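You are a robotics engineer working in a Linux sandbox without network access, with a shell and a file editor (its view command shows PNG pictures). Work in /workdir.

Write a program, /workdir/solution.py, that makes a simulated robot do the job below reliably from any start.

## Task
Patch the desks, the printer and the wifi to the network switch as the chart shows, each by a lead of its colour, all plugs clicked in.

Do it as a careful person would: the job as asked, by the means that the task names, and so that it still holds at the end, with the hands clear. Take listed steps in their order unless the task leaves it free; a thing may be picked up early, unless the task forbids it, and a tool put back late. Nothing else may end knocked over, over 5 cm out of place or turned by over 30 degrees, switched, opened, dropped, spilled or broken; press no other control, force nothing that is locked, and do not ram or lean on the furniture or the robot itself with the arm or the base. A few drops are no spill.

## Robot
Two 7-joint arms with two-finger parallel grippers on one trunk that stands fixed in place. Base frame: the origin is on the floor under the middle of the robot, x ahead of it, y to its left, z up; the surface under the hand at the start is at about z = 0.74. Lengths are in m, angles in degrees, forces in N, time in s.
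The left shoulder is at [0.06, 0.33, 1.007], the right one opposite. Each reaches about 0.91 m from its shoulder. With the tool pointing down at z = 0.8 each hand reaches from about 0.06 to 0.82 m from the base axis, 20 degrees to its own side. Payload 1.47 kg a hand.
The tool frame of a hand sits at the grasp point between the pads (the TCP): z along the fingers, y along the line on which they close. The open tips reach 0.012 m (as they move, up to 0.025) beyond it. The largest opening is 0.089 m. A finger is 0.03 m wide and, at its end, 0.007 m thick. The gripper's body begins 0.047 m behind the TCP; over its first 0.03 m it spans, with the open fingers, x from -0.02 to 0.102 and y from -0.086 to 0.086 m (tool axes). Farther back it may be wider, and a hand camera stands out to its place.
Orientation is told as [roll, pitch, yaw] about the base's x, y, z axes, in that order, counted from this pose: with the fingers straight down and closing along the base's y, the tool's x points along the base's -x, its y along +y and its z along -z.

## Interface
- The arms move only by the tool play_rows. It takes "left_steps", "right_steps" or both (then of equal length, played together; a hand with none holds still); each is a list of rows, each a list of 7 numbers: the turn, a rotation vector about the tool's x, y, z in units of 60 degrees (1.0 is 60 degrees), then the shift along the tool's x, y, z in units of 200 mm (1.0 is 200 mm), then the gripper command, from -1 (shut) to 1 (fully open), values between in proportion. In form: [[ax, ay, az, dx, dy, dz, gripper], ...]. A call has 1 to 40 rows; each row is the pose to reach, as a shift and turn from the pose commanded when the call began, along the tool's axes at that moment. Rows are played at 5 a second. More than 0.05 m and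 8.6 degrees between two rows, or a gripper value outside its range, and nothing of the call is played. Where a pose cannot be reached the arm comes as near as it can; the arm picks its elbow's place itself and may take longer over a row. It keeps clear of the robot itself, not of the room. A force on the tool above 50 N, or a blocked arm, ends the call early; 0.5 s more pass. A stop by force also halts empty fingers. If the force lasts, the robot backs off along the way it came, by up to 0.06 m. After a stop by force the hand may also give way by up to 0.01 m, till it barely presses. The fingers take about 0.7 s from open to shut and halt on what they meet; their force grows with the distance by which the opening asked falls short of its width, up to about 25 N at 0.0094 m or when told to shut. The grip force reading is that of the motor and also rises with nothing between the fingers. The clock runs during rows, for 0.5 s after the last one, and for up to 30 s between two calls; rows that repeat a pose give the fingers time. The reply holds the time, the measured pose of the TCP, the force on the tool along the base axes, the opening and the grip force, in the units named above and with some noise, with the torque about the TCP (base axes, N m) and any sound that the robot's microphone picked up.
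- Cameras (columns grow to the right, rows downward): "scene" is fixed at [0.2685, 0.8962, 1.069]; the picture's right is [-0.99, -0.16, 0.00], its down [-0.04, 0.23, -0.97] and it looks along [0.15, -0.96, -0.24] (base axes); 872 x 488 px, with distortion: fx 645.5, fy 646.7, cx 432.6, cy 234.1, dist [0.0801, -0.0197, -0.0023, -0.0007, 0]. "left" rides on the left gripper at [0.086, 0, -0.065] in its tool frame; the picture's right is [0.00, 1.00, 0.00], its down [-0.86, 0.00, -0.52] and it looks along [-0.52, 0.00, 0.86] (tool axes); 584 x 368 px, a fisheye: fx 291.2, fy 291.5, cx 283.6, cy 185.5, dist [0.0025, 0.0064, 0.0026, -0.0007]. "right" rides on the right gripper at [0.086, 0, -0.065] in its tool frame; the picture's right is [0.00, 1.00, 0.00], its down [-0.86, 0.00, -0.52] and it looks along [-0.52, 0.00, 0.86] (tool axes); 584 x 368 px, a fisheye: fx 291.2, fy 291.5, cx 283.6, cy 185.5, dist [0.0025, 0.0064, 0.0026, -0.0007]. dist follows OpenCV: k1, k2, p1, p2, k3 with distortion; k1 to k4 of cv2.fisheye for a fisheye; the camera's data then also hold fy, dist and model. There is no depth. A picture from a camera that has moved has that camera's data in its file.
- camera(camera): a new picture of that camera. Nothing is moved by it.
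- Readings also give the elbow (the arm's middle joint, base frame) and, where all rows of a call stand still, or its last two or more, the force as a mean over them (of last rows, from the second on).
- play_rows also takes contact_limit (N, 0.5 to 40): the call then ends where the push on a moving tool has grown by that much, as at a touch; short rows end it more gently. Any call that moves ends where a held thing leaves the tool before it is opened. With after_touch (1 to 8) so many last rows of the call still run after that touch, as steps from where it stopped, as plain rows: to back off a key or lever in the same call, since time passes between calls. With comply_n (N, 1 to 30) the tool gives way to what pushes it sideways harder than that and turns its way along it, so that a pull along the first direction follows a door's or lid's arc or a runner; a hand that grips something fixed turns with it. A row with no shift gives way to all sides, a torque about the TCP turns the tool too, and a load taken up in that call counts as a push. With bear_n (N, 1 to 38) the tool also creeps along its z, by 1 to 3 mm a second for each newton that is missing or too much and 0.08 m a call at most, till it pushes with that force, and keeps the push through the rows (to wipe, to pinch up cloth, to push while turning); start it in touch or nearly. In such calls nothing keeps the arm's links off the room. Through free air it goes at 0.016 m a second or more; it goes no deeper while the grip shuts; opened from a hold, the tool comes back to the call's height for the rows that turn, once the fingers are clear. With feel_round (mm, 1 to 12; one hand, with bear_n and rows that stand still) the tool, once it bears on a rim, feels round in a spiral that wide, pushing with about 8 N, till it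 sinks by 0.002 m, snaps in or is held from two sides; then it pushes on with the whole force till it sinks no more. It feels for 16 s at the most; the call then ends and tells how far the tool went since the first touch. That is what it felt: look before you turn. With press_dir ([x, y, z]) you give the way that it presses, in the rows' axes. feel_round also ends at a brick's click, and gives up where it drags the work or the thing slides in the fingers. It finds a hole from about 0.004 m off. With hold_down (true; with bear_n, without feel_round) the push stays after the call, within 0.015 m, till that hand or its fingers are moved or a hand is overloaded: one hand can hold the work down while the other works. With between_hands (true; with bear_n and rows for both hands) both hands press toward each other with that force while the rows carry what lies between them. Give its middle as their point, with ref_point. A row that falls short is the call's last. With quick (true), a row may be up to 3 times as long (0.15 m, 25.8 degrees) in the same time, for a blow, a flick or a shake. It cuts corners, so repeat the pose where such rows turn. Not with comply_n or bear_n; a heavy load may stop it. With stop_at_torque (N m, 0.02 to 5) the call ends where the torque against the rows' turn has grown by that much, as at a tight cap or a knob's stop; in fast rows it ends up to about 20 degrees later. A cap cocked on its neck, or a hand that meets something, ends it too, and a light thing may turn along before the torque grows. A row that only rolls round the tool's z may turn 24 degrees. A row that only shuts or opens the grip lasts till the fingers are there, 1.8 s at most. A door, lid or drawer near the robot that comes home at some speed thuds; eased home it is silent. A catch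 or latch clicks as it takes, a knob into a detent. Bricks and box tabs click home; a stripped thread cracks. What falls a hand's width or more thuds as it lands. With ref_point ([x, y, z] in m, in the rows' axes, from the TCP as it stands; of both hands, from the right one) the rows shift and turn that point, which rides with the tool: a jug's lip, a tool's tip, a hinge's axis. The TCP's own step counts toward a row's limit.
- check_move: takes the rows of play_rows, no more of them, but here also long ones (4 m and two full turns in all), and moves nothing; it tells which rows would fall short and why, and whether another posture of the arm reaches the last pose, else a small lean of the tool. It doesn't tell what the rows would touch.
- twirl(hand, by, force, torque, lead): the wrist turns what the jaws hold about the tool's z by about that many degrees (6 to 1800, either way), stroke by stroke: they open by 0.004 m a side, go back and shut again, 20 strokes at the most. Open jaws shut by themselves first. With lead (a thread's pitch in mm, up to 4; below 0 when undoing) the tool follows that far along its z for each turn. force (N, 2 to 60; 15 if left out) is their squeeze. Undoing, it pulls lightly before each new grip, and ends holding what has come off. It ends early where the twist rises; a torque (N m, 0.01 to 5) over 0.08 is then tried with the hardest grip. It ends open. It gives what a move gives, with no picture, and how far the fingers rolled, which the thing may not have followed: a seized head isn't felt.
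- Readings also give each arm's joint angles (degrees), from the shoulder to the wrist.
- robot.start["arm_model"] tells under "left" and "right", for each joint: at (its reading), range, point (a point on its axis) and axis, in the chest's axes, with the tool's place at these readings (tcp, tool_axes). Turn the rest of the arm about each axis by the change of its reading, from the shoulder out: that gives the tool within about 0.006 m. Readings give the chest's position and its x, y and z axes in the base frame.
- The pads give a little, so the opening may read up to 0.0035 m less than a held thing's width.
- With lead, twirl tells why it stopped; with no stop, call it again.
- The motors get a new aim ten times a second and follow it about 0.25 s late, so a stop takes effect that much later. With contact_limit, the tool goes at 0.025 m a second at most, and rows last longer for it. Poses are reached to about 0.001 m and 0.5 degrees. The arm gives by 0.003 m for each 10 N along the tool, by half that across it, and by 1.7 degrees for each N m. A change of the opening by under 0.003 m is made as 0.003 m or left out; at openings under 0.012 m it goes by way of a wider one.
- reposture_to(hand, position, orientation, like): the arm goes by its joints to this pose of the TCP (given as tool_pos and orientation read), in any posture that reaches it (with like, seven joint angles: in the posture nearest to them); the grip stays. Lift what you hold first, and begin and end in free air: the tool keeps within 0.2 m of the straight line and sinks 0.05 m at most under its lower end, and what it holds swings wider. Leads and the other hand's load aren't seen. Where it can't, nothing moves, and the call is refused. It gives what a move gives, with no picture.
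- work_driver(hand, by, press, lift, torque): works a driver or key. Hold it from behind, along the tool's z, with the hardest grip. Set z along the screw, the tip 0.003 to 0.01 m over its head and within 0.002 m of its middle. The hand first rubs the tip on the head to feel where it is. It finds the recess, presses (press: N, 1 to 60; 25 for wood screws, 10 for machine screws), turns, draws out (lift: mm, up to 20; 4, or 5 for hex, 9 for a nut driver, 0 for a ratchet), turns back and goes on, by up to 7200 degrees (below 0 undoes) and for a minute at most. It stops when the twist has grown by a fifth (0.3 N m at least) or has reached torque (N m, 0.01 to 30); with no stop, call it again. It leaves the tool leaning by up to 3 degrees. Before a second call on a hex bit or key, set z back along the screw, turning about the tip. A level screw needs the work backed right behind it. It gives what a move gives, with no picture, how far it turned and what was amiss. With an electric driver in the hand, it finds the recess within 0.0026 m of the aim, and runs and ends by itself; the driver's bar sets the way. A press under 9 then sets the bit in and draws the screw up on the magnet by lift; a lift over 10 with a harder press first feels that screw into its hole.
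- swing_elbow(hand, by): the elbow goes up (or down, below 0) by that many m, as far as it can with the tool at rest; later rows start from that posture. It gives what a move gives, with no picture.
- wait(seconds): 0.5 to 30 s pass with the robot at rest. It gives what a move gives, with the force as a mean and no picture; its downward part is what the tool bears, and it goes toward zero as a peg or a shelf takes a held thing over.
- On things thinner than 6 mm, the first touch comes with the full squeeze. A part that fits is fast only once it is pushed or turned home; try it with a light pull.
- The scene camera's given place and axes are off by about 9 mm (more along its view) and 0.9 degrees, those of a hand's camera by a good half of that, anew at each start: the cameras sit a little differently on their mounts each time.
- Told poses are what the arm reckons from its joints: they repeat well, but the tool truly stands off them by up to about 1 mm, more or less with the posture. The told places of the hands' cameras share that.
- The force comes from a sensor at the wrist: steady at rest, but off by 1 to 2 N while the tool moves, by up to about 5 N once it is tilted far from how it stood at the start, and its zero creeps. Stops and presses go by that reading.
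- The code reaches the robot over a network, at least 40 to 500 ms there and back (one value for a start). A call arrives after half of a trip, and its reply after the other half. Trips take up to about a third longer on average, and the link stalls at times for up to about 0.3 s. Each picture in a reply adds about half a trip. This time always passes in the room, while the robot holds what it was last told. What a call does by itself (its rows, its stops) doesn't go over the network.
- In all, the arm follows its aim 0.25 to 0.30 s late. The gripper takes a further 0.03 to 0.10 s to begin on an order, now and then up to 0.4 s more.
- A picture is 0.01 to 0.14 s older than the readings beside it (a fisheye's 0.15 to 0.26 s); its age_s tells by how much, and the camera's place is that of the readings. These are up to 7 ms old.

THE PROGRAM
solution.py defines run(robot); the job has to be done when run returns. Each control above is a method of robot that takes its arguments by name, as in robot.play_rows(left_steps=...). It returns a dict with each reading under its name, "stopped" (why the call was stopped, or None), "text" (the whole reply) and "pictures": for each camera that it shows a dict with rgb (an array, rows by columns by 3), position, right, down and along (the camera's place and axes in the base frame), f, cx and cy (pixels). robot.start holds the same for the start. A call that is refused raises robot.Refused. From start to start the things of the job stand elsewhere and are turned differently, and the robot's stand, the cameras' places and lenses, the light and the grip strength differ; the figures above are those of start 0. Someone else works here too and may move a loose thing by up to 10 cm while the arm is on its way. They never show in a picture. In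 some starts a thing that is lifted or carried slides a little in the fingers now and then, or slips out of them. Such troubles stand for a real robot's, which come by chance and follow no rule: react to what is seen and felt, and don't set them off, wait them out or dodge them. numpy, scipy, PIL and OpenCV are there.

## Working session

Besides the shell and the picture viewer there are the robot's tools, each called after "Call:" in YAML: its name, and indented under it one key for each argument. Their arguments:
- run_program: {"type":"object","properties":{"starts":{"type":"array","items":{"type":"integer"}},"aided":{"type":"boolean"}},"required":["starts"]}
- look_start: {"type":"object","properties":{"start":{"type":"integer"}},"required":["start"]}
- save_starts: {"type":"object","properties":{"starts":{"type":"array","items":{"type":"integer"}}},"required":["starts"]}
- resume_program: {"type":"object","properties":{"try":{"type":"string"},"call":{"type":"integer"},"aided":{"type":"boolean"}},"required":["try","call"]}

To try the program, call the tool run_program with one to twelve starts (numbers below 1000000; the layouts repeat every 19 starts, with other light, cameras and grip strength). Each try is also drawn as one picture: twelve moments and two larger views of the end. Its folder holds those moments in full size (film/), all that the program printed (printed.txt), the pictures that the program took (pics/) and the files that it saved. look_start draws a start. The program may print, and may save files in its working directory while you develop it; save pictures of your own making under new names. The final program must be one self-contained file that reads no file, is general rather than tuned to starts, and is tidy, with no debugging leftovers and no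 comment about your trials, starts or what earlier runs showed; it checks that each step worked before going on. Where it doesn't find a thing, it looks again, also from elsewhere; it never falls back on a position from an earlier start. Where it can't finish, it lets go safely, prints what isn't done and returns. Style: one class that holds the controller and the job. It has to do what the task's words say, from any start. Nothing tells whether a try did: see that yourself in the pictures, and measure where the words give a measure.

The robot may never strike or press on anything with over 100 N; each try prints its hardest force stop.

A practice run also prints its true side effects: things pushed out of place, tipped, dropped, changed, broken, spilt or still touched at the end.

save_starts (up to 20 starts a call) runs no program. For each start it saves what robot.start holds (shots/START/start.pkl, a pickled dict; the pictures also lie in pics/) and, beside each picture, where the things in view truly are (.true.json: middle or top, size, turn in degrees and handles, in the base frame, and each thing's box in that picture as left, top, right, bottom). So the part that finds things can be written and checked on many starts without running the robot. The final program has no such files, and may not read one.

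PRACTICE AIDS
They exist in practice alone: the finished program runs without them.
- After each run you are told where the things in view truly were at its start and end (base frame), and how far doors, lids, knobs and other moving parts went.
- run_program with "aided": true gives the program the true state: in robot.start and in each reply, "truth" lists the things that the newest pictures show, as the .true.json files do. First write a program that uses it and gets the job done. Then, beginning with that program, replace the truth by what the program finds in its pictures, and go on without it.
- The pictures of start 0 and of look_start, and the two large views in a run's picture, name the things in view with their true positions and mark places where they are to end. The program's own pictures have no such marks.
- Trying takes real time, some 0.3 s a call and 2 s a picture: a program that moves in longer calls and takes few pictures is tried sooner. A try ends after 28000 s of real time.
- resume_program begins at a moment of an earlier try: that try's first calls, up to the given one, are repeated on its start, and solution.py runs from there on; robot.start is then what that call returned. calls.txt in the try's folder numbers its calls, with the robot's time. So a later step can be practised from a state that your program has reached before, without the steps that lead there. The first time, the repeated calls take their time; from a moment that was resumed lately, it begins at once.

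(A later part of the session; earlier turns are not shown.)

```bash
cd /workdir && cat src/e_job.py | sed -n 380,720p
```

```text
            flips = [min((abs(flip) for flip, _ in self.stances(hand, middle + [0.015, -SIDE[hand] * 0.015, 0], heading - SIDE[hand] * 10)),
                         default=np.inf) for hand in HANDS]
            if max(flips) < np.inf:
                stages.append([*middle[:2], heading])
                costs.append(sum(flips) / 450 + (heading / 60) ** 2 / 2)
        return np.array(stages), np.array(costs)

    def plan_lift(self, bench, hold, plugs):
        """The route that lifts a lead by its bend; its plugs are first drawn from under the patched leads."""
        back = np.array([*direction(heading_of(hold.pose[:2] - np.mean(plugs, axis=0))), 0, 0, 0])
        covered = plan_at(bench, bench.off_arcs, np.linspace(plugs, hold.pose[:2], 10)).min() < 0.005
        for pull in np.array([0.09, 0.06, 0.03, 0]) * covered:
            route = [at_height(hold.pose + part * pull * back, z) for part, z in ((0, 0.795), (0.8, 0.835), (1, DANGLING_Z))]
            if all(self.can_stand(hold.hand, pose) for pose in route):
                return route
        return None

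    def plan_relay(self, bench, lead):
        """How to lift a lead by its bend and lay it on a stage, where its plugs come down first."""
        room = room_plan(without(bench, lead.plugs.values()))
        plugs = np.array([plug.pose[:2] for plug in lead.plugs.values()])
        start = plugs.mean(0)
        chord = heading_of(start - lead.bend)
        curl = lead.sure * wrap(heading_of(sum(direction(plug.pose[5]) for plug in lead.plugs.values())) - chord)
        stages, costs = self.stages
        chords, beside = stages[:, 2] - curl, 0.02 * direction(stages[:, 2] + 90).T
        bends = stages[:, :2] - LEAD_LENGTH * direction(chords).T[:, :2]
        laid = np.linspace(stages[:, :2], bends, 12)
        costs = (costs + 3 * (cramp(bench, room, stages + beside) + cramp(bench, room, stages - beside))
                 + 2 * np.mean(plan_at(bench, room, laid) < 0.025, axis=0)
                 + 100 * np.maximum(0.045 - plan_at(bench, bench.off_arcs, laid).min(0), 0)
                 + np.interp(bench.edge - bends[:, 0], [-0.03, 0, 0.02], [0, 0.6, 100])
                 + 100 * (np.abs(bends[:, 1] - self.middle[1]) > 0.38))
        holds = list(self.cord_holds(bench, lead.colour, lead.cord, range(15, len(lead.cord) - 15, 2)))
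        for hold in holds:
            hold.cost += 0.1 * abs(hold.index - len(lead.cord) / 2)
        holds.sort(key=lambda hold: -hold.cost)
        holds = {(hold.hand, hold.pose[5] // 60, 2 * hold.index // len(lead.cord)): hold for hold in holds}.values()
        for hold in holds:
            hold.lift = self.plan_lift(bench, hold, plugs)
        for hold, k in sorted(itertools.product([hold for hold in holds if hold.lift], np.argsort(costs)[:200]),
                              key=lambda pair: pair[0].cost + costs[pair[1]]):
            for turn in wrap(chords[k] - chord) + np.array([0, 360, -360]):
                end = turned(hold.pose, lead.bend, turn) + [*(bends[k] - lead.bend), 0, 0, 0, 0]
                route = [at_height(end + [*(ahead * direction(chords[k])), 0, 0, 0], z) for ahead, z in LAYING]
                if all(self.can_stand(hold.hand, pose) for pose in route):
                    return SimpleNamespace(hold=hold, route=hold.lift + route, cost=hold.cost + costs[k], stage=stages[k])
        return None

    def plan_move(self, bench, lead):
        """A lead that cannot be picked up has its plugs parted if they touch; else it is drawn into the clear."""
        places = np.array([plug.pose[:2] for plug in lead.plugs.values()])
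        touching = np.linalg.norm(places[0] - places[1]) < 0.028 and plan_at(bench, bench.off_arcs, places).min() > 0.01
        return (lead.sure and touching and self.plan_shift(bench, lead)) or self.plan_relay(bench, lead)

    def job_for(self, lead):
        """A lead's own job, or else the widest open one of its colour, whose cord will cover least."""
        jobs = [job for job in self.jobs if job.colour == lead.colour and not job.seated]
        return lead.job or max(jobs, key=lambda job: np.ptp(self.arc(job)[:, 1]), default=None)

    def rank(self, bench, leads):
        """Order the leads: first the one in hand, then those that patched cords will cover, the top ones first."""
        off_zone = distances(bench, zone_plan(bench, [self.arc(job) for job in self.jobs]))
        for lead in leads:
            lead.pickup = self.plan_pickup(bench, lead)
            places = np.array([plug.pose[:2] for plug in lead.plugs.values()])
            exposed = plan_at(bench, off_zone, places).min() < 0.02
            trapped = plan_at(bench, off_zone, lead.cord).max() < 0.04
            in_hand = self.in_hand is not None and np.linalg.norm(lead.cord - self.in_hand, axis=1).min() < 0.025
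            lead.cost = ((lead.pickup.cost if lead.pickup else 1) - 50 * bool(lead.job) - 4 * in_hand - 3 * trapped
                         - exposed * (3 + 5 * (np.ptp(self.arc(self.job_for(lead))[:, 1]) - 0.25))
                         + 10 * sum(max(underneath(bench, lead.cord, other.cord) - 0.25, 0) for other in leads if other is not lead)
                         + 0.7 * sum(np.linalg.norm(lead.cord - place, axis=1).min() < 0.012 for place in self.tried))
        return sorted(leads, key=lambda lead: lead.cost)

    # ------------------------------------------------------------ handling

    def approach(self, hand, pose, opening):
        """Bring a hand over a pose while the other one, if empty, keeps aside."""
        self.opening[hand] = opening
        poses = {other: self.parking(other) for other in HANDS if not self.holding(other)}
        above = at_height(pose, max(pose[2] + 0.07, TABLE_Z + 0.105))
        if not (self.travel({**poses, hand: at_height(pose, TRAVEL_Z)}, hold=0) and self.go(hand, above, hold=2)):
            return False
        miss = self.pose[hand] - above
        return np.linalg.norm(miss[:3]) < 0.006 and np.linalg.norm(miss[3:]) < 3

    def take(self, hand, pose):
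        """Come down round a thing and shut the fingers; give the width held, or zero if stopped too high."""
        self.lower(hand, pose)
        if self.pose[hand][2] > pose[2] + 0.004:
            return 0.0
        self.grip(hand, 0.0)
        return self.width(hand)

    def let_go(self, hand, opening):
        self.grip(hand, opening)
        self.rise(hand)

    def put_down(self, hand):
        """Lower what a hand holds where it is, and let go."""
        if self.holding(hand):
            self.lower(hand, at_height(self.pose[hand], TABLE_Z + TIP_LENGTH + 0.002))
        self.in_hand = self.pose[hand][:2]
        self.grip(hand, self.width(hand) + 0.01)
        self.carry({hand: [self.pose[hand] + [0, 0, 0.018, 0, 0, 0]]})
        self.let_go(hand, 0.055)

    def pick(self, bench, grasp):
        """Check from above that a plug is still there, and grip it; note its place in the hand."""
        hand, plug = grasp.hand, grasp.plug
        if not self.approach(hand, grasp.pose, grasp.opening):
            return False
        view = self.look_at_leads(hand)
        found = fit_plug([view, *bench.views], plug.colour, plug.pose, 0.6, 5).pose
        if plug_scores([view], plug.colour, found[None])[0] < 0.3:
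            return False
        if found[2] < TABLE_Z + 0.0075:
            found[2], found[4] = TABLE_Z + BODY[2] / 2, 0.0
        turn = wrap(found[5] - plug.pose[5])
        pose = np.array([*(found[:3] - grasp.back * direction(found[5]) + GRIP_HEIGHT * UP), *grasp.pose[3:5], grasp.pose[5] + turn])
        self.go(hand, at_height(pose, self.pose[hand][2] - 0.015), hold=0)
        if not 0.0134 < self.take(hand, pose) < 0.0165:     # narrower, the plug lies on its side
            self.let_go(hand, grasp.opening)
            return False
        offset = (found[:3] - self.measured(hand)[:3]) @ plug_axes(np.array([0, 0, 0, 0, -grasp.pitch, found[5]]))
        grasp.ahead, grasp.below = offset[0], -offset[2]
        return True

    def find_partner(self, grasp, others):
        """Map the second plug of a lead anew, as the first one may have dragged it along, but not up to another lead's."""
        colour, place = grasp.plug.colour, grasp.plug.pose[:2]
        bench = self.look_round(grasp.hand, grasp.pose)
        radius = min([0.11, *(0.6 * np.linalg.norm(other.pose[:2] - place) for other in others if other.colour == colour)])
        plugs = [plug for plug in find_plugs(bench, colour, 3, self.seated_poses(colour))
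                 if np.linalg.norm(plug.pose[:2] - place) < radius]
        return bench, min(plugs, key=lambda plug: np.linalg.norm(plug.pose[:2] - place), default=None)

    def pick_up(self, bench, plan, job, others):
        """Take each loose plug of a lead in its hand; give the grasps, or none after laying it back."""
        first, second = plan.grasps[0], plan.grasps[-1]
        if not self.pick(bench, first):
            return []
        if first is second:
            return [first]
        further = leaning(plan.swing[-1] + 0.4 * (plan.swing[-1] - plan.swing[-2]), first, 2 * LEAN)
        for route in (plan.swing, [further] if self.can_stand(first.hand, further) else []):
            if not (route and self.carry({first.hand: route}) and self.holding(first.hand)):
                break
            near, plug = self.find_partner(second, others)
            grasp = plug and self.plan_grasp(near, second.hand, plug, job, daring=3)
            if grasp and self.pick(near, grasp) and self.holding(first.hand):
                return [first, grasp]
            if self.holding(second.hand):
                self.put_down(second.hand)
            self.go(second.hand, at_height(self.pose[second.hand], TRAVEL_Z))
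        self.travel({second.hand: self.parking(second.hand)})
        if self.holding(first.hand):
            spots = np.linspace(plan.swing[0], leaning(plan.swing[2], first, 0), 9)
            room = room_plan(without(bench, [first.plug]))
            self.carry({first.hand: [spots[cramp(bench, room, spots[:, [0, 1, 5]] - [0, 0, first.flip]).argmin()]]})
        self.put_down(first.hand)
        return []

    def aiming(self, grasp, job, aim):
        """The tool pose that gives the held plug an aim at its port."""
        kind = BOX_OF[grasp.hand]
        heading = self.boxes[kind][3]
        nose = self.port(job, kind) + plug_axes(np.array([0, 0, 0, 0, 0, heading])) @ aim[:3]
        axes = plug_axes(np.array([0, 0, 0, aim[3], aim[4] - grasp.pitch, heading]))
        pitch = np.radians(grasp.pitch)
        place = nose - axes @ [grasp.ahead + NOSE_TIP * np.cos(pitch), 0, -grasp.below - NOSE_TIP * np.sin(pitch)]
        sign = -1 if grasp.flip else 1
        return np.array([*place, sign * aim[3], sign * (aim[4] - grasp.pitch), heading + grasp.flip])

    def push(self, grasp, job, aim):
        """Push the held plug into its port, rocking it if it binds; give its depth, infinite at the click."""
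        hand = grasp.hand
        start = self.aiming(grasp, job, aim - 0.004 * INWARD)
        self.go(hand, start, step=0.005)
        rest, give = self.force(hand), np.zeros(5)
        depth, reached, rock, rocks = 0.008, 0.006, 0, [2.5, -2.5, 5, -5, 0, 0, 0]
        while rocks:
            pose = self.aiming(grasp, job, aim + give + [depth, 0, 0, 0, rock] - (depth - reached) * SAG)
            moved = self.go(hand, pose, step=0.004, hold=0, pressing=True)
            if "snap" in self.sounds:
                return np.inf
            load, reached = self.force(hand) - rest, self.measured(hand)[0] - start[0] - 0.004
            if not moved or reached > SEATED_DEPTH + 0.005 or (-load[0] > 10 and reached < 0.0055):
                break
            if -load[0] > 14:
                rock = rocks.pop(0)
            limit = 18 if reached < CATCH_DEPTH else 24 if len(rocks) > 3 else 34
            depth += min(0.003, (limit + load[0]) / 2000)
            give[1:3] += load[1:] * 0.0002
        self.go(hand, self.measured(hand), start, step=0.004, hold=0)
        return reached

    def push_home(self, grasp, job):
        """Try aims around the one that took the held plug deepest, until it clicks."""
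        best, deepest, tried = np.array([0, 0, 0.0005, 0, 0]), -np.inf, []
        for _ in SEARCH:
            aim = next(aim for aim in best + SEARCH if not any(np.allclose(aim, other) for other in tried))
            if not self.gripper_clear(self.aiming(grasp, job, aim + (SEATED_DEPTH - 0.002) * INWARD), 0.0):
                depth = 0.0
            elif (depth := self.push(grasp, job, aim)) > SEATED_DEPTH + 0.005 or self.width(grasp.hand) < 0.011:
                return depth == np.inf
            if depth > deepest + 0.0007:
                best, deepest = aim, depth
            tried.append(aim)
        return False

    def present(self, grasps, job):
        """Lift the held lead over the others and bring its plugs before their ports, the hands upright."""
        poses = {grasp.hand: self.aiming(grasp, job, np.zeros(5)) for grasp in grasps}
        if not self.carry({hand: [at_height(self.pose[hand], CARRY_Z + 0.02)] for hand in poses}):
            return False
        if len(grasps) == 2 and not (self.carry({hand: [at_height(self.pose[hand], HANGING_Z)] for hand in poses}) and self.travel(
                {hand: at_height(pose - [0.16, 0, 0, 0, 0, 0], HANGING_Z) for hand, pose in poses.items()}, step=0.025)):
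            return False
        return self.carry({hand: [at_height(pose - [0.024, 0, 0, 0, 0, 0], CARRY_Z)] for hand, pose in poses.items()})

    def insert(self, grasp, job):
        """Look how a plug lies in the hand, seat it, and let go of it."""
        hand = grasp.hand
        if not grasp.flip:
            self.go(hand, self.pose[hand], hold=0)
            plug_in_hand(self.look(hand), self.measured(hand), grasp)
        ready = self.aiming(grasp, job, -0.009 * INWARD)
        if not (self.gripper_clear(ready) and self.carry({hand: [at_height(ready, ready[2] + 0.02)]})):
            return False
        self.lower(hand, ready)
        if self.pose[hand][2] > ready[2] + 0.004 or not self.push_home(grasp, job):
            self.carry({hand: [at_height(ready - [0.005, 0, 0, 0, 0, 0], CARRY_Z)]})
            return False
        job.seated.add(BOX_OF[hand])
        self.go(hand, self.measured(hand), hold=0, pressing=True)
        self.let_go(hand, 0.021)
        return True

    def lay_aside(self, grasps, job):
        """Lay what the hands still hold of a lead on the front of the table."""
        routes = {}
        for grasp in grasps:
            hand, side = grasp.hand, SIDE[grasp.hand]
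            if self.holding(hand):
                y = self.middle[1] if job.seated else self.middle[1] / 2 + side * 0.14
                routes[hand] = [np.array([self.middle[0] - 0.265, y, CARRY_Z, 0, 0, side * 60 + grasp.flip])]
            else:
                self.let_go(hand, 0.021)
                self.travel({hand: self.parking(hand)})
        if len(routes) == 1 and not job.seated:     # the loose end is lifted out and comes down first
            (hand, (end,)), = routes.items()
            routes[hand] = [at_height(self.pose[hand], HANGING_Z + 0.1),
                            at_height(end, TABLE_Z + CORD_LENGTH) - [0, SIDE[hand] * 0.28, 0, 0, 0, 0], end]
        if routes and not self.carry(routes):
            self.carry({hand: route[-1:] for hand, route in routes.items()})
        for hand in routes:
            self.put_down(hand)

    def patch_lead(self, bench, lead, leads):
        """Take a lead up by its plugs and seat them."""
        job = self.job_for(lead)
        others = [plug for other in leads if other is not lead for plug in other.plugs.values()]
        grasps = self.pick_up(bench, lead.pickup, job, others)
        if grasps and self.present(grasps, job):
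            for grasp in grasps:
                if not (all(self.holding(g.hand) or BOX_OF[g.hand] in job.seated for g in grasps) and self.insert(grasp, job)):
                    break
        if len(job.seated) == 2:
            self.in_hand = None
        else:
            self.tried += [grasp.pose[:2] for grasp in lead.pickup.grasps]
            self.lay_aside(grasps, job)

    def drag(self, plan):
        """Take a lead by its cord along a route, and lay it down."""
        hand, pose = plan.hold.hand, plan.hold.pose
        self.tried.append(pose[:2])
        if self.approach(hand, pose, plan.hold.opening):
            if 0.002 < self.take(hand, pose) < 0.007:
                self.carry({hand: plan.route})
                self.put_down(hand)
            else:
                self.let_go(hand, plan.hold.opening)

    def unplug(self, job):
        """Take out the one seated plug of a lead whose other plug cannot be got at."""
        hand = next(hand for hand in HANDS if BOX_OF[hand] in job.seated)
        pose = self.seated_pose(job, BOX_OF[hand]) + [-0.0085, 0, GRIP_HEIGHT, 0, 0, 0]
        if self.approach(hand, pose, 0.021) and self.take(hand, pose) > 0.011:
            self.go(hand, pose - [0.035, 0, 0, 0, 0, 0], step=0.004)
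            if self.holding(hand):
                job.seated.clear()
        self.lay_aside([SimpleNamespace(hand=hand, flip=0)], job)

    # ------------------------------------------------------------ the job

    def advance(self, bench):
        """Patch a lead, or bring one to where that can be done; false if there is no way."""
        leads = [lead for lead in self.find_leads(bench) if self.job_for(lead)]
        options = []
        for lead in self.rank(bench, leads):
            if options and lead.cost > min(options)[0]:
                break
            if lead.pickup:
                options.append((lead.cost, len(options), functools.partial(self.patch_lead, bench, lead, leads)))
            elif lead.job:
                options.append((lead.cost, len(options), functools.partial(self.unplug, lead.job)))
            elif plan := self.plan_move(bench, lead):
                options.append((lead.cost + max(plan.cost, 0), len(options), functools.partial(self.drag, plan)))
        if options:
            min(options)[2]()
        return bool(options)

    def patch(self):
        """Work through the chart, surveying the bench before each move and after the last."""
        fruitless = 0
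        for _ in range(8 * len(self.jobs)):
            bench = self.survey(fruitless)
            self.check_seated(bench)
            if all(len(job.seated) == 2 for job in self.jobs) or fruitless > 5:
                break
            fruitless = 0 if self.advance(bench) else fruitless + 1

    def run(self):
        if not self.find_boxes():
            print("Not done: the panel and the switch were not found.")
        elif not self.find_jobs():
            print("Not done: the chart could not be read.")
        else:
            self.patch()
        self.park()
        for job in self.jobs:
            if len(job.seated) < 2:
                print(f"Not done: the {COLOURS[job.colour]} lead from panel port {job.ports['panel'] + 1} "
                      f"to switch port {job.ports['switch'] + 1}.")


def run(robot):
    Patcher(robot).run()
```

```bash
cd /workdir && for s in 0 3 5 8 11 17; do echo "== $s"; grep "^TR\|^RELAY\|^LANDED" runs/022_start$s/out.txt | cut -c1-170; done | head -130
```

```text
== 0
RELAY blue right k -7.0 tangent 13 stage [ 0.4579 -0.18    0.    ] cost 0.76
TR held h=2 | [199, -2, 6] t90 | [189, -21, 6] t90
TR 1 h=71 | [188, -1, 12] t74 | [186, -35, 8] t90
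TR 2 h=135 | [154, 13, 21] t43 | [165, -35, 12] t74
TR 3 h=196 | [104, 21, 45] t16 | [129, -23, 19] t50
TR 4 h=255 | [104, 22, 103] t16 | [46, -6, 24] t15
TR 5 h=256 | [101, 25, 104] t16 | [-54, 32, 23] t28
TR 6 h=175 | [111, 17, 26] t18 | [-33, 41, 8] t80
TR 7 h=96 | [180, 25, 16] t63 | [-6, 143, 8] t90
TR 8 h=35 | [198, 23, 10] t88 | [36, 144, 8] t90
TR 9 h=11 | [200, 25, 7] t90 | [105, 128, 6] t90
LANDED [-21, 38] z6 h7 | [-100, 132] z6 h69 | pickup 0.98
RELAY green left k 6.5 tangent 8 stage [0.4729 0.16   0.    ] cost 0.72
TR held h=2 | [199, -5, 6] t90 | [192, -44, 6] t90
TR 1 h=70 | [187, -5, 12] t75 | [184, -56, 8] t90
TR 2 h=136 | [153, 6, 21] t43 | [161, -51, 11] t78
TR 3 h=195 | [110, 13, 49] t20 | [128, -35, 18] t54
TR 4 h=255 | [109, 15, 109] t20 | [48, -5, 24] t17
TR 5 h=256 | [106, 13, 108] t19 | [-7, -9, 24] t18
TR 6 h=176 | [113, 22, 33] t22 | [13, 5, 14] t60
TR 7 h=95 | [175, 26, 19] t51 | [160, -87, 8] t90
TR 8 h=36 | [195, 24, 10] t87 | [188, -72, 10] t93
TR 9 h=11 | [198, 19, 8] t81 | [192, -57, 6] t90
LANDED [-10, 44] z8 h8 | [-17, -31] z6 h-2 | pickup 0.57
RELAY green right k -9.5 tangent 3 stage [ 0.4579 -0.22    0.    ] cost 1.54
TR held h=2
TR 1 h=70
TR 2 h=136
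TR 3 h=195
TR 4 h=256
TR 5 h=255
TR 6 h=175
TR 7 h=96
TR 8 h=36
TR 9 h=11
LANDED [-10, -38] z6 h-24 | [-9, 23] z6 h-3 | pickup None
RELAY green left k 15.0 tangent 17 stage [  0.4729  -0.08   -15.    ] cost 2.06
TR held h=2 | [138, 43, 7] t92 | [141, -1, 6] t88
TR 1 h=71 | [124, 36, 16] t59 | [125, 7, 17] t54
TR 2 h=135 | [88, 32, 42] t28 | [101, 14, 50] t34
TR 3 h=195 | [112, 19, 125] t40 | [82, 25, 19] t49
TR 4 h=256 | [113, 20, 187] t41 | [7, 6, 24] t16
TR 5 h=255 | [112, 19, 184] t40 | [-84, 58, 24] t24
TR 6 h=176 | [105, 27, 97] t38 | [-53, 82, 24] t22
TR 7 h=96 | [138, 39, 84] t83 | [-3, 109, 20] t40
TR 8 h=36 | [133, 47, 11] t75 | [34, 131, 15] t67
TR 9 h=10 | [137, 45, 8] t84 | [73, 132, 9] t83
LANDED [-78, 117] z6 h39 | [-29, 36] z6 h20 | pickup None
== 3
RELAY blue left k -7.0 tangent 7 stage [0.5574 0.1007 0.    ] cost 1.16
TR held h=2 | [200, -1, 6] t90 | [188, -42, 6] t90
TR 1 h=71 | [190, -4, 12] t74 | [182, -54, 8] t90
TR 2 h=136 | [155, 4, 21] t43 | [160, -50, 12] t76
TR 3 h=195 | [106, 10, 44] t17 | [128, -36, 19] t52
TR 4 h=256 | [105, 11, 104] t16 | [45, -6, 24] t14
TR 5 h=255 | [100, 11, 101] t14 | [-33, -24, 23] t31
TR 6 h=175 | [111, 21, 28] t20 | [-14, -21, 9] t77
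TR 7 h=95 | [178, 25, 16] t64 | [28, -68, 6] t90
TR 8 h=36 | [196, 18, 9] t89 | [136, -88, 14] t96
TR 9 h=10 | [198, 18, 7] t90 | [164, -69, 6] t91
LANDED [-45, -44] z6 h-41 | [-13, 39] z7 h6 | pickup 1.2
RELAY blue right k 7.0 tangent 6 stage [ 0.4374 -0.1193 60.    ] cost 1.55
TR held h=2 | [193, -12, 6] t90 | [192, -52, 6] t90
TR 1 h=71 | [182, -13, 13] t73 | [187, -55, 9] t91
TR 2 h=136 | [147, 0, 21] t41 | [163, -48, 13] t73
TR 3 h=195 | [104, 9, 50] t18 | [132, -34, 19] t50
TR 4 h=255 | [103, 10, 110] t18 | [53, -4, 24] t15
TR 5 h=255 | [107, -10, 112] t20 | [47, -30, 24] t15
TR 6 h=176 | [109, 12, 34] t21 | [130, -46, 16] t61
TR 7 h=95 | [172, 14, 16] t60 | [174, -54, 8] t84
TR 8 h=36 | [189, 11, 8] t87 | [197, -48, 7] t89
TR 9 h=10 | [192, 12, 7] t90 | [203, -16, 6] t90
LANDED [-17, 42] z6 h11 | [-6, 16] z6 h7 | pickup 1.15
RELAY blue left k -7.0 tangent -17 stage [  0.5424  -0.1393 -15.    ] cost 1.83
TR held h=2 | [195, 47, 6] t90 | [198, 7, 6] t90
TR 1 h=71 | [182, 49, 9] t90 | [186, 3, 12] t76
TR 2 h=135 | [161, 44, 13] t72 | [157, -8, 24] t48
TR 3 h=196 | [124, 29, 20] t49 | [98, -23, 42] t16
TR 4 h=255 | [34, 2, 25] t10 | [93, -25, 99] t15
TR 5 h=257 | [30, 4, 24] t8 | [91, -18, 99] t14
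TR 6 h=176 | [38, -14, 15] t58 | [107, -17, 27] t17
TR 7 h=96 | [113, -107, 7] t90 | [177, -13, 15] t66
TR 8 h=35 | [148, -110, 9] t88 | [193, -17, 9] t90
TR 9 h=11 | [169, -77, 6] t88 | [196, -16, 8] t81
LANDED [-43, -97] z6 h-38 | [-17, -42] z8 h-6 | pickup 0.49
RELAY green right k -7.5 tangent -1 stage [ 0.5724  0.0807 15.    ] cost 3.29
TR held h=2
TR 1 h=71
TR 2 h=135
TR 3 h=196
TR 4 h=255
TR 5 h=257
TR 6 h=175
TR 7 h=96
TR 8 h=36
TR 9 h=10
LANDED [-26, -56] z6 h10 | [-49, -131] z7 h-35 | pickup None
== 5
RELAY blue right k -7.0 tangent 3 stage [ 0.5732 -0.1098  0.    ] cost 0.67
TR held h=2 | [198, -8, 6] t90 | [184, -48, 6] t90
TR 1 h=70 | [187, -15, 12] t75 | [178, -64, 8] t90
TR 2 h=136 | [153, -7, 21] t44 | [156, -60, 12] t74
TR 3 h=196 | [104, 1, 45] t16 | [123, -44, 19] t51
TR 4 h=255 | [103, 3, 104] t16 | [43, -11, 24] t14
TR 5 h=255 | [100, 4, 102] t15 | [-57, -5, 23] t31
TR 6 h=176 | [110, 5, 28] t19 | [-33, -3, 9] t80
TR 7 h=96 | [178, 7, 16] t62 | [3, -4, 7] t90
TR 8 h=36 | [195, 10, 8] t87 | [142, -65, 6] t89
TR 9 h=11 | [197, 7, 7] t90 | [164, -75, 6] t90
LANDED [-17, 35] z6 h5 | [-44, -45] z6 h-48 | pickup 0.34
RELAY green left k 8.5 tangent 5 stage [ 0.5432 -0.0098 15.    ] cost 1.69
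TR held h=2 | [185, 5, 6] t90 | [187, -35, 6] t90
TR 1 h=70 | [175, 1, 13] t69 | [176, -45, 7] t90
TR 2 h=135 | [137, 7, 22] t36 | [158, -42, 12] t73
TR 3 h=196 | [108, 9, 62] t20 | [123, -29, 19] t50
TR 4 h=255 | [108, 9, 121] t20 | [49, -5, 24] t16
TR 5 h=255 | [106, 12, 119] t20 | [-13, 20, 24] t19
TR 6 h=175 | [114, 18, 47] t25 | [9, 34, 19] t40
TR 7 h=96 | [164, 13, 18] t54 | [44, 35, 21] t41
TR 8 h=35 | [184, 8, 10] t86 | [174, 31, 10] t92
TR 9 h=11 | [186, 8, 6] t90 | [183, 28, 6] t90
LANDED [-12, 44] z6 h-12 | [-10, 26] z6 h-0 | pickup None
RELAY blue left k 7.0 tangent 1 stage [ 0.5732 -0.0098 15.    ] cost 2.78
TR held h=2 | [192, -10, 6] t90 | [190, -51, 6] t90
TR 1 h=71 | [181, -18, 12] t74 | [179, -61, 7] t90
TR 2 h=136 | [148, -8, 21] t42 | [162, -54, 12] t74
TR 3 h=195 | [103, 0, 49] t17 | [129, -38, 19] t51
TR 4 h=255 | [102, 0, 108] t17 | [55, -9, 24] t16
TR 5 h=253 | [107, 11, 108] t19 | [40, 72, 27] t26
```

```bash
cd /workdir && sed -n 1,90p src/a_head.py
```

```text
"""Patch the panel to the network switch as the chart shows.

The hand cameras are calibrated on the two rows of ports and the chart is read.
Then, plug by plug, the bench is surveyed, the leads are traced, and a plug is
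measured from close by, picked up and pushed home until it clicks. A plug that is
covered, out of reach or on its side is first moved to a clear spot.
"""
import contextlib
import functools
import itertools
from types import SimpleNamespace

import cv2
import numpy as np
from scipy.ndimage import gaussian_filter1d, map_coordinates
from scipy.optimize import least_squares, linear_sum_assignment
from scipy.spatial.transform import Rotation

HANDS = ("left", "right")
SIDE = {"left": 1, "right": -1}
OTHER = {"left": "right", "right": "left"}
BOX_OF = {"left": "panel", "right": "switch"}
COLOURS = ("blue", "green", "yellow", "red")
UP = np.array([0.0, 0.0, 1.0])

# The equipment. Lengths are in m, angles in degrees, forces in N.
TABLE_Z = 0.74
PORTS = 8
PORT_PITCH = 0.028
PORT_HEIGHT = 0.040                     # above the table
BOX_SIZE = (0.085, 0.25, 0.075)         # depth, width, height
TABLE_DEPTH = 0.35                      # from the front edge to the boxes
RACK = np.array([[-0.30, -0.70, 0.0], [-0.02, -0.45, 0.255]])   # corners, from the boxes' middle
BODY = np.array([0.025, 0.014, 0.012])  # a plug's coloured body: length, width, height
NOSE_TIP = 0.027                        # ahead of the body's middle
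BOOT_END = 0.022                        # behind it
SEATED_DEPTH = 0.0125                   # of the nose's tip in a port
CATCH_DEPTH = 0.0075                    # where the catch begins to resist
CORD_LENGTH = 0.42
LEAD_LENGTH = 0.23                      # from the bend to the plugs
CORD_STEP = 0.006                       # between the points of a traced cord

# The robot.
SHOULDER = np.array([0.06, 0.33, 1.007])
REACH = 0.625                           # of the wrist from the shoulder, the elbow still well bent
FAR_TILT = 8                            # of a hand, back toward the robot, for a port beyond that
FULL_OPENING = 0.089
LOOK_OPENING = 0.014                    # the fingers hide least when nearly shut
TIP_LENGTH = 0.0245                     # from the TCP to the nearly shut finger tips
CAMERA_IN_TOOL = np.array([0.086, 0.0, -0.065])
ELBOW_UP = [0.0, 0.0, 0.0, 110.0, 0.0, 90.0, -130.0]     # joint angles
WRIST = 0.247                           # behind the TCP
WRIST_CRANK = 0.076                     # from the tool's axis toward the shoulder
SPREAD = 0.155                          # between the two plugs as the second is taken
LEAN = 20                               # of the first hand, away from the second
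SWING_Z = 0.82
CARRY_Z = 0.855
TRAVEL_Z = 0.90
HANGING_Z = 0.97                        # a lead held by both plugs is off the table
DANGLING_Z = 1.02                       # the plugs of a lead held by its bend pass over the others
PARKING_Z = 1.06                        # over the file rack
LAYING = ((0.13, DANGLING_Z), (0.12, 0.94), (0.085, 0.86), (0.045, 0.80), (0.0, 0.775))    # ahead of its end, and z
GRIP_HEIGHT = TIP_LENGTH - 0.001        # over a plug's middle: the fingers pass over cords and seated plugs

# A plug's aim at a port: its nose's depth, left and up, and its roll and pitch.
INWARD = np.array([1.0, 0, 0, 0, 0])
SAG = np.array([0, 0, -0.43, 0, 170])   # of the arm under a push, for each m that it lags
SEARCH = np.array([(0, left * 0.002, up * 0.0025, roll * 5, pitch * 6) for left, up, roll, pitch in (
    (0, 0, 0, 0), (0, 1, 0, 0), (0, 0, 0, 1), (0, 0, 0, -1), (0, -1, 0, 0), (0, 2, 0, 0), (1, 0, 0, 0), (-1, 0, 0, 0),
    (0, -2, 0, 0), (0, 0, 1, 0), (0, 0, -1, 0), (0, 0, 0, 2), (0, 0, 0, -2), (0, 3, 0, 0),
    (1, 1, 0, 0), (-1, 1, 0, 0), (1, -1, 0, 0), (-1, -1, 0, 0))])


# ---------------------------------------------------------------- geometry

def tool_axes(roll=0.0, pitch=0.0, yaw=0.0):
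    """The tool's axes, as columns, for an orientation as the robot tells it."""
    turn = Rotation.from_euler("xyz", [roll, pitch, yaw], degrees=True)
    return turn.as_matrix() @ np.diag([-1.0, 1.0, -1.0])


def wrap(angle):
    return (angle + 180) % 360 - 180


def direction(heading):
    """The level unit vector of a heading."""
    return np.array([np.cos(np.radians(heading)), np.sin(np.radians(heading)), 0 * heading])
```

```bash
cd /workdir && for s in 5 8 11 17; do echo "== $s"; grep "^TR [4-9]\|^RELAY\|^LANDED" runs/022_start$s/out.txt | grep -v "^TR . h=[0-9]*$" | cut -c1-170; done | tail -n +17
```

```text
LANDED [-12, 44] z6 h-12 | [-10, 26] z6 h-0 | pickup None
RELAY blue left k 7.0 tangent 1 stage [ 0.5732 -0.0098 15.    ] cost 2.78
TR 4 h=255 | [102, 0, 108] t17 | [55, -9, 24] t16
TR 5 h=253 | [107, 11, 108] t19 | [40, 72, 27] t26
TR 6 h=176 | [111, -4, 33] t20 | [89, 81, 14] t69
TR 7 h=96 | [155, 108, 6] t90 | [175, -7, 16] t62 | [128, 82, 9] t84
TR 8 h=35 | [196, 108, 6] t90 | [191, -13, 9] t88 | [177, 74, 10] t84
TR 9 h=12 | [239, 110, 6] t90 | [194, -8, 7] t88 | [176, 71, 8] t85
LANDED [-13, 21] z6 h-0 | [-30, 100] z6 h34 | pickup 1.9
RELAY green left k 0.5 tangent -65 stage [  0.4382   0.2102 -60.    ] cost 2.63
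LANDED [37, 128] z6 h54 | [68, 103] z6 h54 | pickup None
== 8
RELAY blue left k 5.0 tangent -20 stage [  0.474   -0.1094 -15.    ] cost 0.7
TR 4 h=255 | [28, 1, 24] t9 | [86, -29, 91] t13
TR 5 h=256 | [10, -25, 24] t9 | [85, -22, 90] t12
TR 6 h=176 | [37, -13, 14] t61 | [109, -20, 24] t14
TR 7 h=95 | [182, -24, 15] t67
TR 8 h=36 | [131, -34, 9] t87 | [198, -25, 9] t83
TR 9 h=11 | [200, -21, 8] t84
LANDED [-36, -56] z6 h-37 | [-17, -44] z7 h-8 | pickup None
RELAY green left k 2.0 tangent -50 stage [  0.324   -0.2294 -45.    ] cost 2.27
LANDED [48, 104] z7 h13 | [60, 90] z6 h24 | pickup None
RELAY blue right k -7.0 tangent 12 stage [  0.474   -0.0894 -15.    ] cost 3.16
TR 4 h=255 | [102, 21, 103] t16 | [51, -6, 24] t15
TR 5 h=255 | [105, 14, 104] t17 | [12, -83, 27] t23
TR 6 h=175 | [105, 28, 25] t19 | [23, -72, 19] t75
TR 7 h=95 | [150, 44, 22] t37 | [59, -69, 17] t93
TR 8 h=36 | [192, 37, 12] t92 | [131, -73, 19] t99
TR 9 h=11 | [194, 34, 10] t82 | [177, 1, 6] t90
LANDED [-32, 31] z6 h-21 | [-19, 61] z11 h10 | pickup 0.88
RELAY green left k 7.0 tangent 1 stage [  0.429   -0.2294 -30.    ] cost 1.16
LANDED [-12, -25] z6 h4 | [-55, 74] z6 h48 | pickup 0.59
== 11
RELAY green right k -7.5 tangent 1 stage [ 0.4587 -0.0591  0.    ] cost 0.89
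TR 4 h=255 | [109, 1, 109] t18 | [45, -11, 24] t14
TR 5 h=256 | [106, 0, 109] t16 | [-65, -27, 23] t32
TR 6 h=176 | [115, 5, 34] t21 | [-43, -12, 9] t79
TR 7 h=95 | [177, 9, 15] t59 | [-7, -8, 6] t90
TR 8 h=36 | [196, 2, 9] t84 | [160, -114, 8] t90
TR 9 h=11 | [198, 8, 7] t90 | [188, -87, 7] t89
LANDED [-11, 36] z7 h6 | [-20, -56] z6 h-19 | pickup 0.25
RELAY green left k -11.0 tangent 3 stage [  0.4737   0.1609 -15.    ] cost 1.43
TR 4 h=256 | [112, 1, 137] t25 | [35, -8, 24] t15
TR 5 h=256 | [110, 1, 136] t24 | [-91, 2, 22] t34
TR 6 h=175 | [130, 3, 99] t16 | [-63, 3, 8] t83
TR 7 h=96 | [175, 6, 84] t89 | [-27, 6, 8] t90
TR 8 h=35 | [172, -9, 10] t83 | [12, 5, 8] t90
TR 9 h=10 | [174, 0, 8] t82 | [124, -21, 10] t85
LANDED [-17, 42] z8 h-3 | [-55, 4] z6 h-57 | pickup 0.43
RELAY blue right k -7.0 tangent -16 stage [0.4737 0.1409 0.    ] cost 1.58
TR 4STOP h=135 | [157, 44, 12] t76 | [152, -17, 20] t45
TR 5 h=256 | [27, -9, 24] t8 | [88, -27, 98] t13
TR 6 h=175 | [138, 23, 17] t60 | [89, -22, 24] t1
TR 7 h=95 | [172, 26, 8] t88 | [130, -22, 24] t15
TR 8 h=36 | [193, 21, 9] t90 | [193, -17, 10] t85
TR 9 h=10 | [194, 17, 6] t90 | [196, -17, 6] t90
LANDED [-14, -9] z6 h-10 | [-15, -43] z6 h0 | pickup 0.99
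RELAY blue right k -1.0 tangent -82 stage [  0.4737  -0.1591 -15.    ] cost 2.45
TR 4 h=255 | [-4, 60, 60] t9 | [13, -51, 54] t9
TR 5 h=256 | [-11, 53, 60] t6 | [6, -60, 55] t12
TR 6 h=176 | [-2, 77, 24] t24 | [18, -68, 23] t27
TR 7 h=95 | [54, 71, 18] t43 | [71, -60, 18] t46
TR 8 h=36 | [182, 105, 8] t81 | [197, -79, 7] t82
TR 9 h=10 | [186, 96, 6] t89 | [199, -75, 6] t89
LANDED [-42, 97] z6 h20 | [-28, -73] z6 h-13 | pickup 1.43
== 17
RELAY green right k -7.5 tangent -12 stage [ 0.6091 -0.0098  0.    ] cost 1.03
TR 4 h=256 | [27, 10, 24] t11 | [106, -25, 107] t18
TR 5 h=255 | [-70, 15, 23] t28 | [103, -26, 105] t17
TR 6 h=176 | [-43, 12, 9] t83 | [109, -22, 29] t20
TR 7 h=96 | [-7, 12, 7] t90 | [176, -30, 16] t61
TR 8 h=35 | [29, 77, 7] t95 | [194, -30, 10] t85
TR 9 h=11 | [64, 85, 8] t94 | [195, -34, 7] t90
LANDED [-138, 58] z6 h120 | [-14, -61] z7 h3 | pickup None
RELAY green left k -9.0 tangent 3 stage [ 0.6091  0.0102 15.    ] cost 1.33
TR 4 h=256 | [111, 4, 119] t32 | [48, -7, 23] t30
TR 5 h=256 | [112, 10, 120] t32 | [0, 80, 25] t29
TR 6 h=175 | [115, 5, 40] t34 | [113, 87, 11] t77
TR 7 h=95 | [165, 8, 13] t70 | [159, 97, 8] t90
TR 8 h=36 | [183, 14, 8] t91 | [178, 88, 7] t90
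TR 9STOP h=26 | [30, 23, 10] t94 | [183, 13, 8] t90 | [173, 109, 8] t83
LANDED [16, 31] z6 h10 | [-35, -74] z6 h-10 | pickup None
RELAY blue left k 9.0 tangent -15 stage [  0.5041   0.1702 -60.    ] cost 2.32
TR 4 h=255 | [23, 6, 24] t11 | [105, -27, 124] t22
TR 5 h=255 | [12, -22, 24] t12 | [106, -29, 126] t23
TR 6 h=175 | [30, -42, 19] t41 | [106, -38, 49] t24
TR 7 h=96 | [161, 12, 8] t86 | [158, -7, 18] t56
TR 8 h=36 | [180, 12, 8] t90 | [177, -11, 9] t85
TR 9 h=11 | [179, 8, 6] t90 | [179, -24, 6] t90
LANDED [-18, -10] z6 h-11 | [-18, -43] z6 h-8 | pickup 0.75
RELAY blue left k -9.0 tangent 2 stage [ 0.6241 -0.0098  0.    ] cost 3.23
TR 4 h=256 | [108, 3, 118] t20 | [50, -8, 24] t15
TR 5 h=256 | [108, 7, 119] t21 | [8, 82, 28] t27
TR 6 h=176 | [110, 2, 40] t22 | [54, 137, 15] t67
TR 7 h=95 | [166, 5, 16] t60 | [100, 152, 9] t89
TR 8 h=36 | [184, 9, 9] t86 | [139, 151, 10] t80
TR 9 h=11 | [186, 1, 6] t90 | [164, 114, 7] t83
LANDED [-34, 142] z6 h38 | [-15, 34] z6 h-2 | pickup None
```

View /workdir/runs/022_start0/film.png

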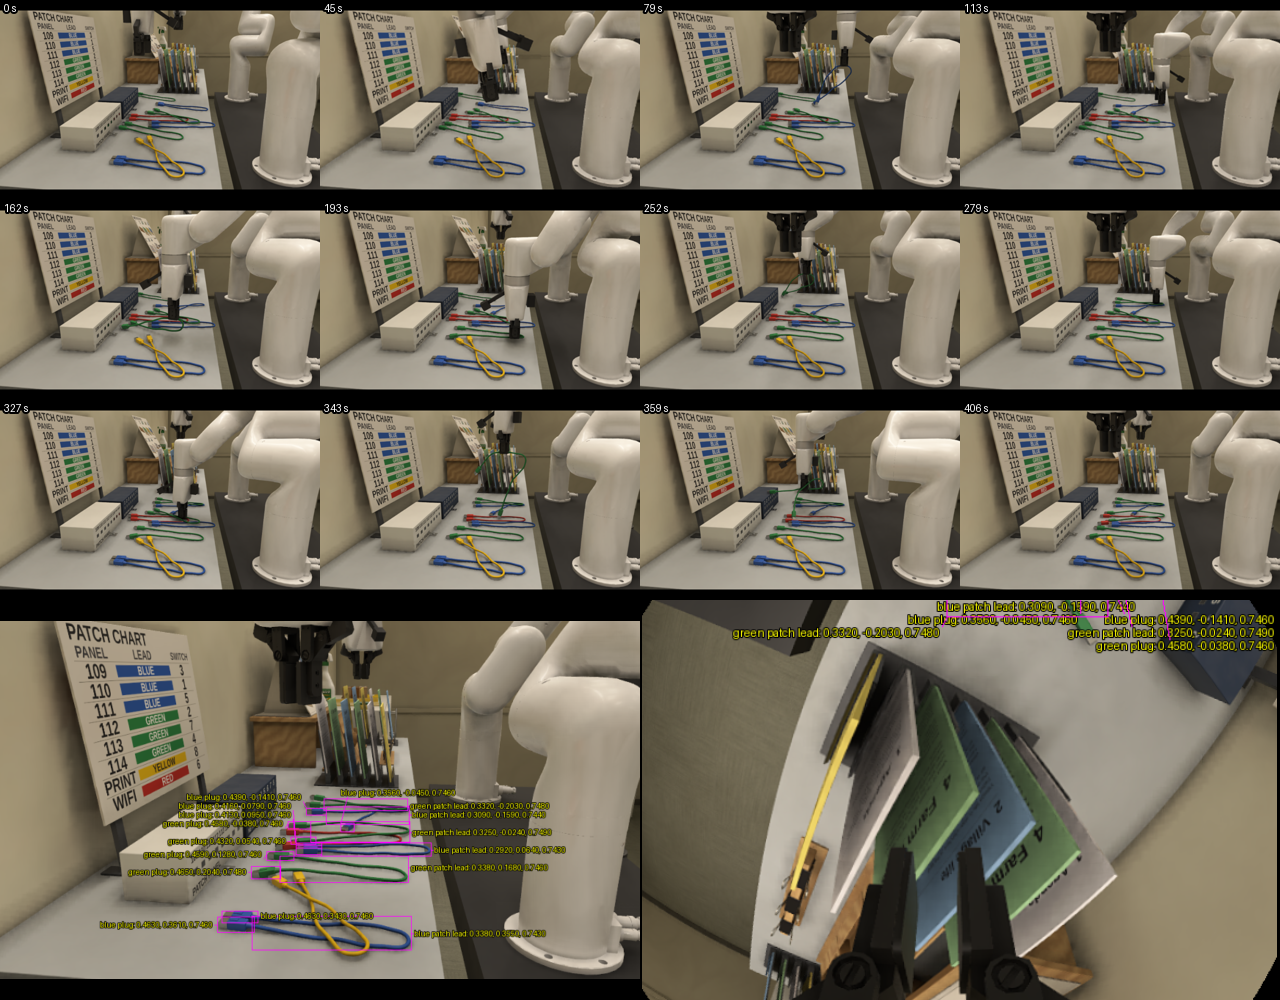

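```bash
cd /workdir && cat src/z_dev.py && cat t24.py && ls runs/022_start0 | head -30
```

```text
# ================= development hooks (not in the final file)
import sys, os, time, pickle, traceback
np.set_printoptions(precision=4, suppress=True, linewidth=200)
PAL = np.array([[255,120,40],[40,200,40],[0,220,255],[40,40,255]], np.float32)
def draw(bench, plugs=(), marks=(), k=2, title=''):
    im = cv2.resize(np.clip(bench.plans @ PAL, 0, 255).astype(np.uint8), None, fx=k, fy=k, interpolation=cv2.INTER_LINEAR)
    px = lambda p: np.int32(((np.asarray(p)[..., :2] - bench.low[:2]) / bench.cell[:2] + 0.5)[..., ::-1] * k * 8)
    for p in plugs:
        if hasattr(p, 'cord'):
            for q in px(p.cord): cv2.circle(im, tuple(int(v) for v in q), 6, (255,255,255), -1, cv2.LINE_AA, 3)
        c = np.array([[-1,-1,0],[1,-1,0],[1.9,0,0],[1,1,0],[-1,1,0]]) * BODY / 2
        cv2.polylines(im, [px(p.pose[:3] + c @ plug_axes(p.pose * [1,1,1,0,1,1]).T)], True, (255,255,255), 1, cv2.LINE_AA, 3)
    for m in marks: cv2.polylines(im, [px(np.array([q[:2] for q in m]))], False, (255,0,255), 1, cv2.LINE_AA, 3)
    im = im[::-1, ::-1].copy()
    for p in plugs:
        if hasattr(p, 'score'):
            u = px(p.pose[:3]) // 8; cv2.putText(im, f'{p.score*100:.0f}', (int(im.shape[1]-u[0]-8), int(im.shape[0]-u[1]-26)), 0, 0.4, (200,200,200), 1)
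    cv2.putText(im, title, (4, 16), 0, 0.55, (255,255,255), 1)
    return im
def short(v):
    if isinstance(v, SimpleNamespace):
        if hasattr(v, 'grid'): return 'B'
        return '{' + ' '.join(f'{k}={short(x)}' for k, x in vars(v).items() if k not in ('cord', 'job', 'plug', 'plugs', 'pickup', 'lift')) + '}'
    if isinstance(v, np.ndarray): return '[' + ' '.join(f'{x:.4f}' if i < 3 else f'{x:.1f}' for i, x in enumerate(v.ravel())) + ']'
    if isinstance(v, (tuple, list)): return '(' + ', '.join(map(short, v)) + ')'
    if isinstance(v, (float, np.floating)): return f'{v:.4f}'
    return str(v)
class Spy:
    def __init__(s, robot): s.r = robot; s.start = robot.start; s.n = 0; s.t0 = time.time(); s.Refused = robot.Refused; s.pic = None
    def play_rows(s, **kw):
        s.n += 1; L = s.r.play_rows(**kw)
        ex = [l[:150] for l in L['text'].split('\n') if not l.startswith(('left_','right_','chest','clock','left joints','right joints','truth','stops so far'))]
        hs = [h for h in HANDS if h + '_steps' in kw]
        ex = [l for l in ex if not l.startswith('hardest')]
        for h in hs:
            print(f"      #{s.n} t={L['clock']} {h[0]} n={len(kw[h+'_steps'])} cl={kw.get('contact_limit')} p={L[h+'_tool_pos']} o={L[h+'_orientation']} F={L[h+'_ft_force']} w={L[h+'_opening']} J={[round(a) for a in L[h+'_joint angles']]} ez={L[h+'_elbow'][2]:.2f}", *(ex if h == hs[-1] else []))
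        return L
    def reposture_to(s, **kw):
        s.n += 1
        try: L = s.r.reposture_to(**kw)
        except s.Refused as e: print('      REFUSED', kw, e); raise
        h = kw['hand']; print(f"      #{s.n} t={L['clock']} reposture {h} J={[round(a) for a in L[h+'_joint angles']]} p={L[h+'_tool_pos']}", L['stopped']); return L
    def swing_elbow(s, **kw):
        s.n += 1; L = s.r.swing_elbow(**kw); print(f"      #{s.n} t={L['clock']} ELBOW J={[round(a) for a in L['right_joint angles']]} e={L['right_elbow']}", L['stopped']); return L
    def camera(s, **kw):
        s.n += 1; L = s.r.camera(**kw); s.pic = L['pictures'][kw['camera']]; s.truth = L.get('truth'); return L
class Dev(Patcher):
    step = -1; shots = []; plugs = []; marks = []; bench = None
    def look(s, hand):
        v = super().look(hand)
        s.shots.append(dict(n=s.robot.n, hand=hand, tool=s.measured(hand), opening=v.opening, png=cv2.imencode('.png', np.uint8(v.rgb))[1], pic={k: x for k, x in s.robot.pic.items() if k != 'rgb'}))
        return v
    def survey(s, attempt):
        s.flush(); s.step += 1; s.shots = []; s.plugs = []; s.marks = []; s.bench = None
        s.state = pickle.dumps(dict(call=s.robot.n, boxes=s.boxes, mounts=s.mounts, middle=s.middle, jobs=s.jobs, tried=s.tried, in_hand=s.in_hand, pose=s.pose, opening=s.opening))
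        print(f"== step {s.step} call {s.robot.n} t={s.reply['clock']} real={time.time()-s.robot.t0:.0f} cpu={time.process_time():.0f} seated={sum(len(j.seated) for j in s.jobs)}")
        s.bench = super().survey(attempt); s.flush()
        if s.step >= 26: raise KeyError('limit')
        print('  seated fill', [round(float(filled_at(s.bench, s.seated_pose(j, k)[:3] + lattice([-0.008, -0.004, 0.0], [-0.003, 0.003], [-0.002, 0.002])).mean()), 2) for j in s.jobs for k in j.seated])
        return s.bench
    def flush(s):
        if s.bench is not None:
            pickle.dump(dict(state=pickle.loads(s.state), shots=s.shots), open(f'step{s.step:02d}.pkl', 'wb'))
            cv2.imwrite(f'map{s.step:02d}.png', draw(s.bench, s.plugs, s.marks, title=f"{os.path.basename(os.getcwd())} step {s.step}"))
    def rank(s, bench, leads):
        r = super().rank(bench, leads); s.plugs = [p for l in leads for p in l.plugs.values()]
        for l in r: print(f"  lead {COLOURS[l.colour]} cost={l.cost:.2f} pickup={l.pickup and round(l.pickup.cost, 2)} job={bool(l.job)} sure={l.sure}", *[f"{h[0]}:{short(p.pose)}/{getattr(p, 'score', 0):.2f}" for h, p in l.plugs.items()])
        return r
    def patch_lead(s, bench, lead, leads):
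        job = s.job_for(lead); print('  PATCH', COLOURS[lead.colour], job.ports, short(lead.pickup))
        s.marks += [[lead.pickup.grasps[0].pose, *lead.pickup.swing]] + [[p.pose, s.port(job, BOX_OF[h])] for h, p in lead.plugs.items()]; s.flush()
        return super().patch_lead(bench, lead, leads)
    def drag(s, plan):
        print('  DRAG', 'relay' if len(plan.route) > 2 else 'shift', COLOURS[int(plan_at(s.bench, s.bench.plans, plan.hold.pose).argmax())], short(plan)); s.marks.append(plan.route); s.flush(); return super().drag(plan)
    def look_round(s, hand, pose):
        b = super().look_round(hand, pose); cv2.imwrite(f'mini{s.step:02d}.png', draw(b, title='mini')); return b
    def insert(s, grasp, job):
        if grasp.flip: s.inhand(grasp, 'pre')
        r = super().insert(grasp, job); print(f'  inhand a{grasp.ahead*1000:.1f} b{grasp.below*1000:.1f} p{grasp.pitch:.1f}'); s.flush(); return r
    def push(s, grasp, job, aim):
        print('  > push', short(aim)); r = super().push(grasp, job, aim); print('  < push', short(r)); return r
    def inhand(s, grasp, tag):
        s.go(grasp.hand, s.pose[grasp.hand], hold=0); v = s.look(grasp.hand); s.shots[-1].update(tag=tag, grasp={k: x for k, x in vars(grasp).items() if k != 'plug'}, colour=grasp.plug.colour, truth=s.robot.truth); s.flush()
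def _log(name, args=False):
    f = getattr(Dev, name)
    def g(s, *a, **k):
        if args: print(f'  > {name}', *map(short, a), short(a[1].plug) if name == 'pick' else '')
        r = f(s, *a, **k); print(f'  < {name}', short(r)); return r
    setattr(Dev, name, g)
for _n in ('pick', 'take', 'put_down', 'unplug', 'lay_aside'): _log(_n, True)
for _n in ('find_boxes', 'find_jobs', 'find_partner', 'present', 'push_home', 'insert', 'advance'): _log(_n)
_pp = pair_plugs
def pair_plugs(bench, plugs, complete):
    j = list(_pp(bench, plugs, complete))
    if plugs and not complete: print('  pairs', COLOURS[plugs[0].colour], complete, len(j), [round(float(getattr(p, 'score', 9)), 2) for p in plugs])
    return j
def run(robot):
    real = sys.stdout; sys.stdout = open('out.txt', 'w', buffering=1); p = Dev(Spy(robot))
    try:
        p.run()
    except Exception: traceback.print_exc(file=sys.stdout)
    p.flush()
    m = f"END steps={p.step} seated={sum(len(j.seated) for j in p.jobs)} t={p.reply['clock']} real={time.time()-p.robot.t0:.0f} cpu={time.process_time():.0f}"
    print(m); print(m, file=real); sys.stdout = real
exec(open('/workdir/rp.py').read())
# why are leads in the clear not picked up?
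for a in sys.argv[1:]:
  r,ks=a.split(':')
  for k in ks.split(','):
    p,V=load(r,int(k)); B=p.map_from(V[:10])
    for l in p.find_leads(B):
        if l.job or not l.sure: continue
        P=l.plugs; job=p.job_for(l)
        off=min(plan_at(B,B.off_arcs,q.pose) for q in P.values())
        if off<0.003 or abs(P['left'].pose[1]-p.middle[1])>0.3 or p.plan_pickup(B,l): continue
        why=[]
        for h in HANDS:
            f=p.plan_grasp(B,h,P[h],job); s=p.plan_grasp(without(B,[P[h]]),OTHER[h],P[OTHER[h]],job)
            fr=p.plan_grasp(B,h,P[h],job,99); sr=p.plan_grasp(without(B,[P[h]]),OTHER[h],P[OTHER[h]],job,99)
            why.append(f"{h[0]}: first={fr and round(fr.cost,1)}{'F' if fr and fr.flip else ''} second={sr and round(sr.cost,1)}{'F' if sr and sr.flip else ''} swing={bool(fr and sr and p.plan_swing(fr,sr,l.bend))}")
        print(r,k,COLOURS[l.colour][0],[f"{q.pose[0]:.2f},{q.pose[1]:.2f},h{q.pose[5]:.0f}" for q in P.values()],'gap %.0f off %.0f'%(1000*np.linalg.norm(P['left'].pose[:2]-P['right'].pose[:2]),off*1000),*why)
calls.txt
film
film.png
map00.png
map01.png
map02.png
map03.png
map04.png
out.txt
pics
printed.txt
solution.py
step00.pkl
step01.pkl
step02.pkl
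step03.pkl
step04.pkl
```

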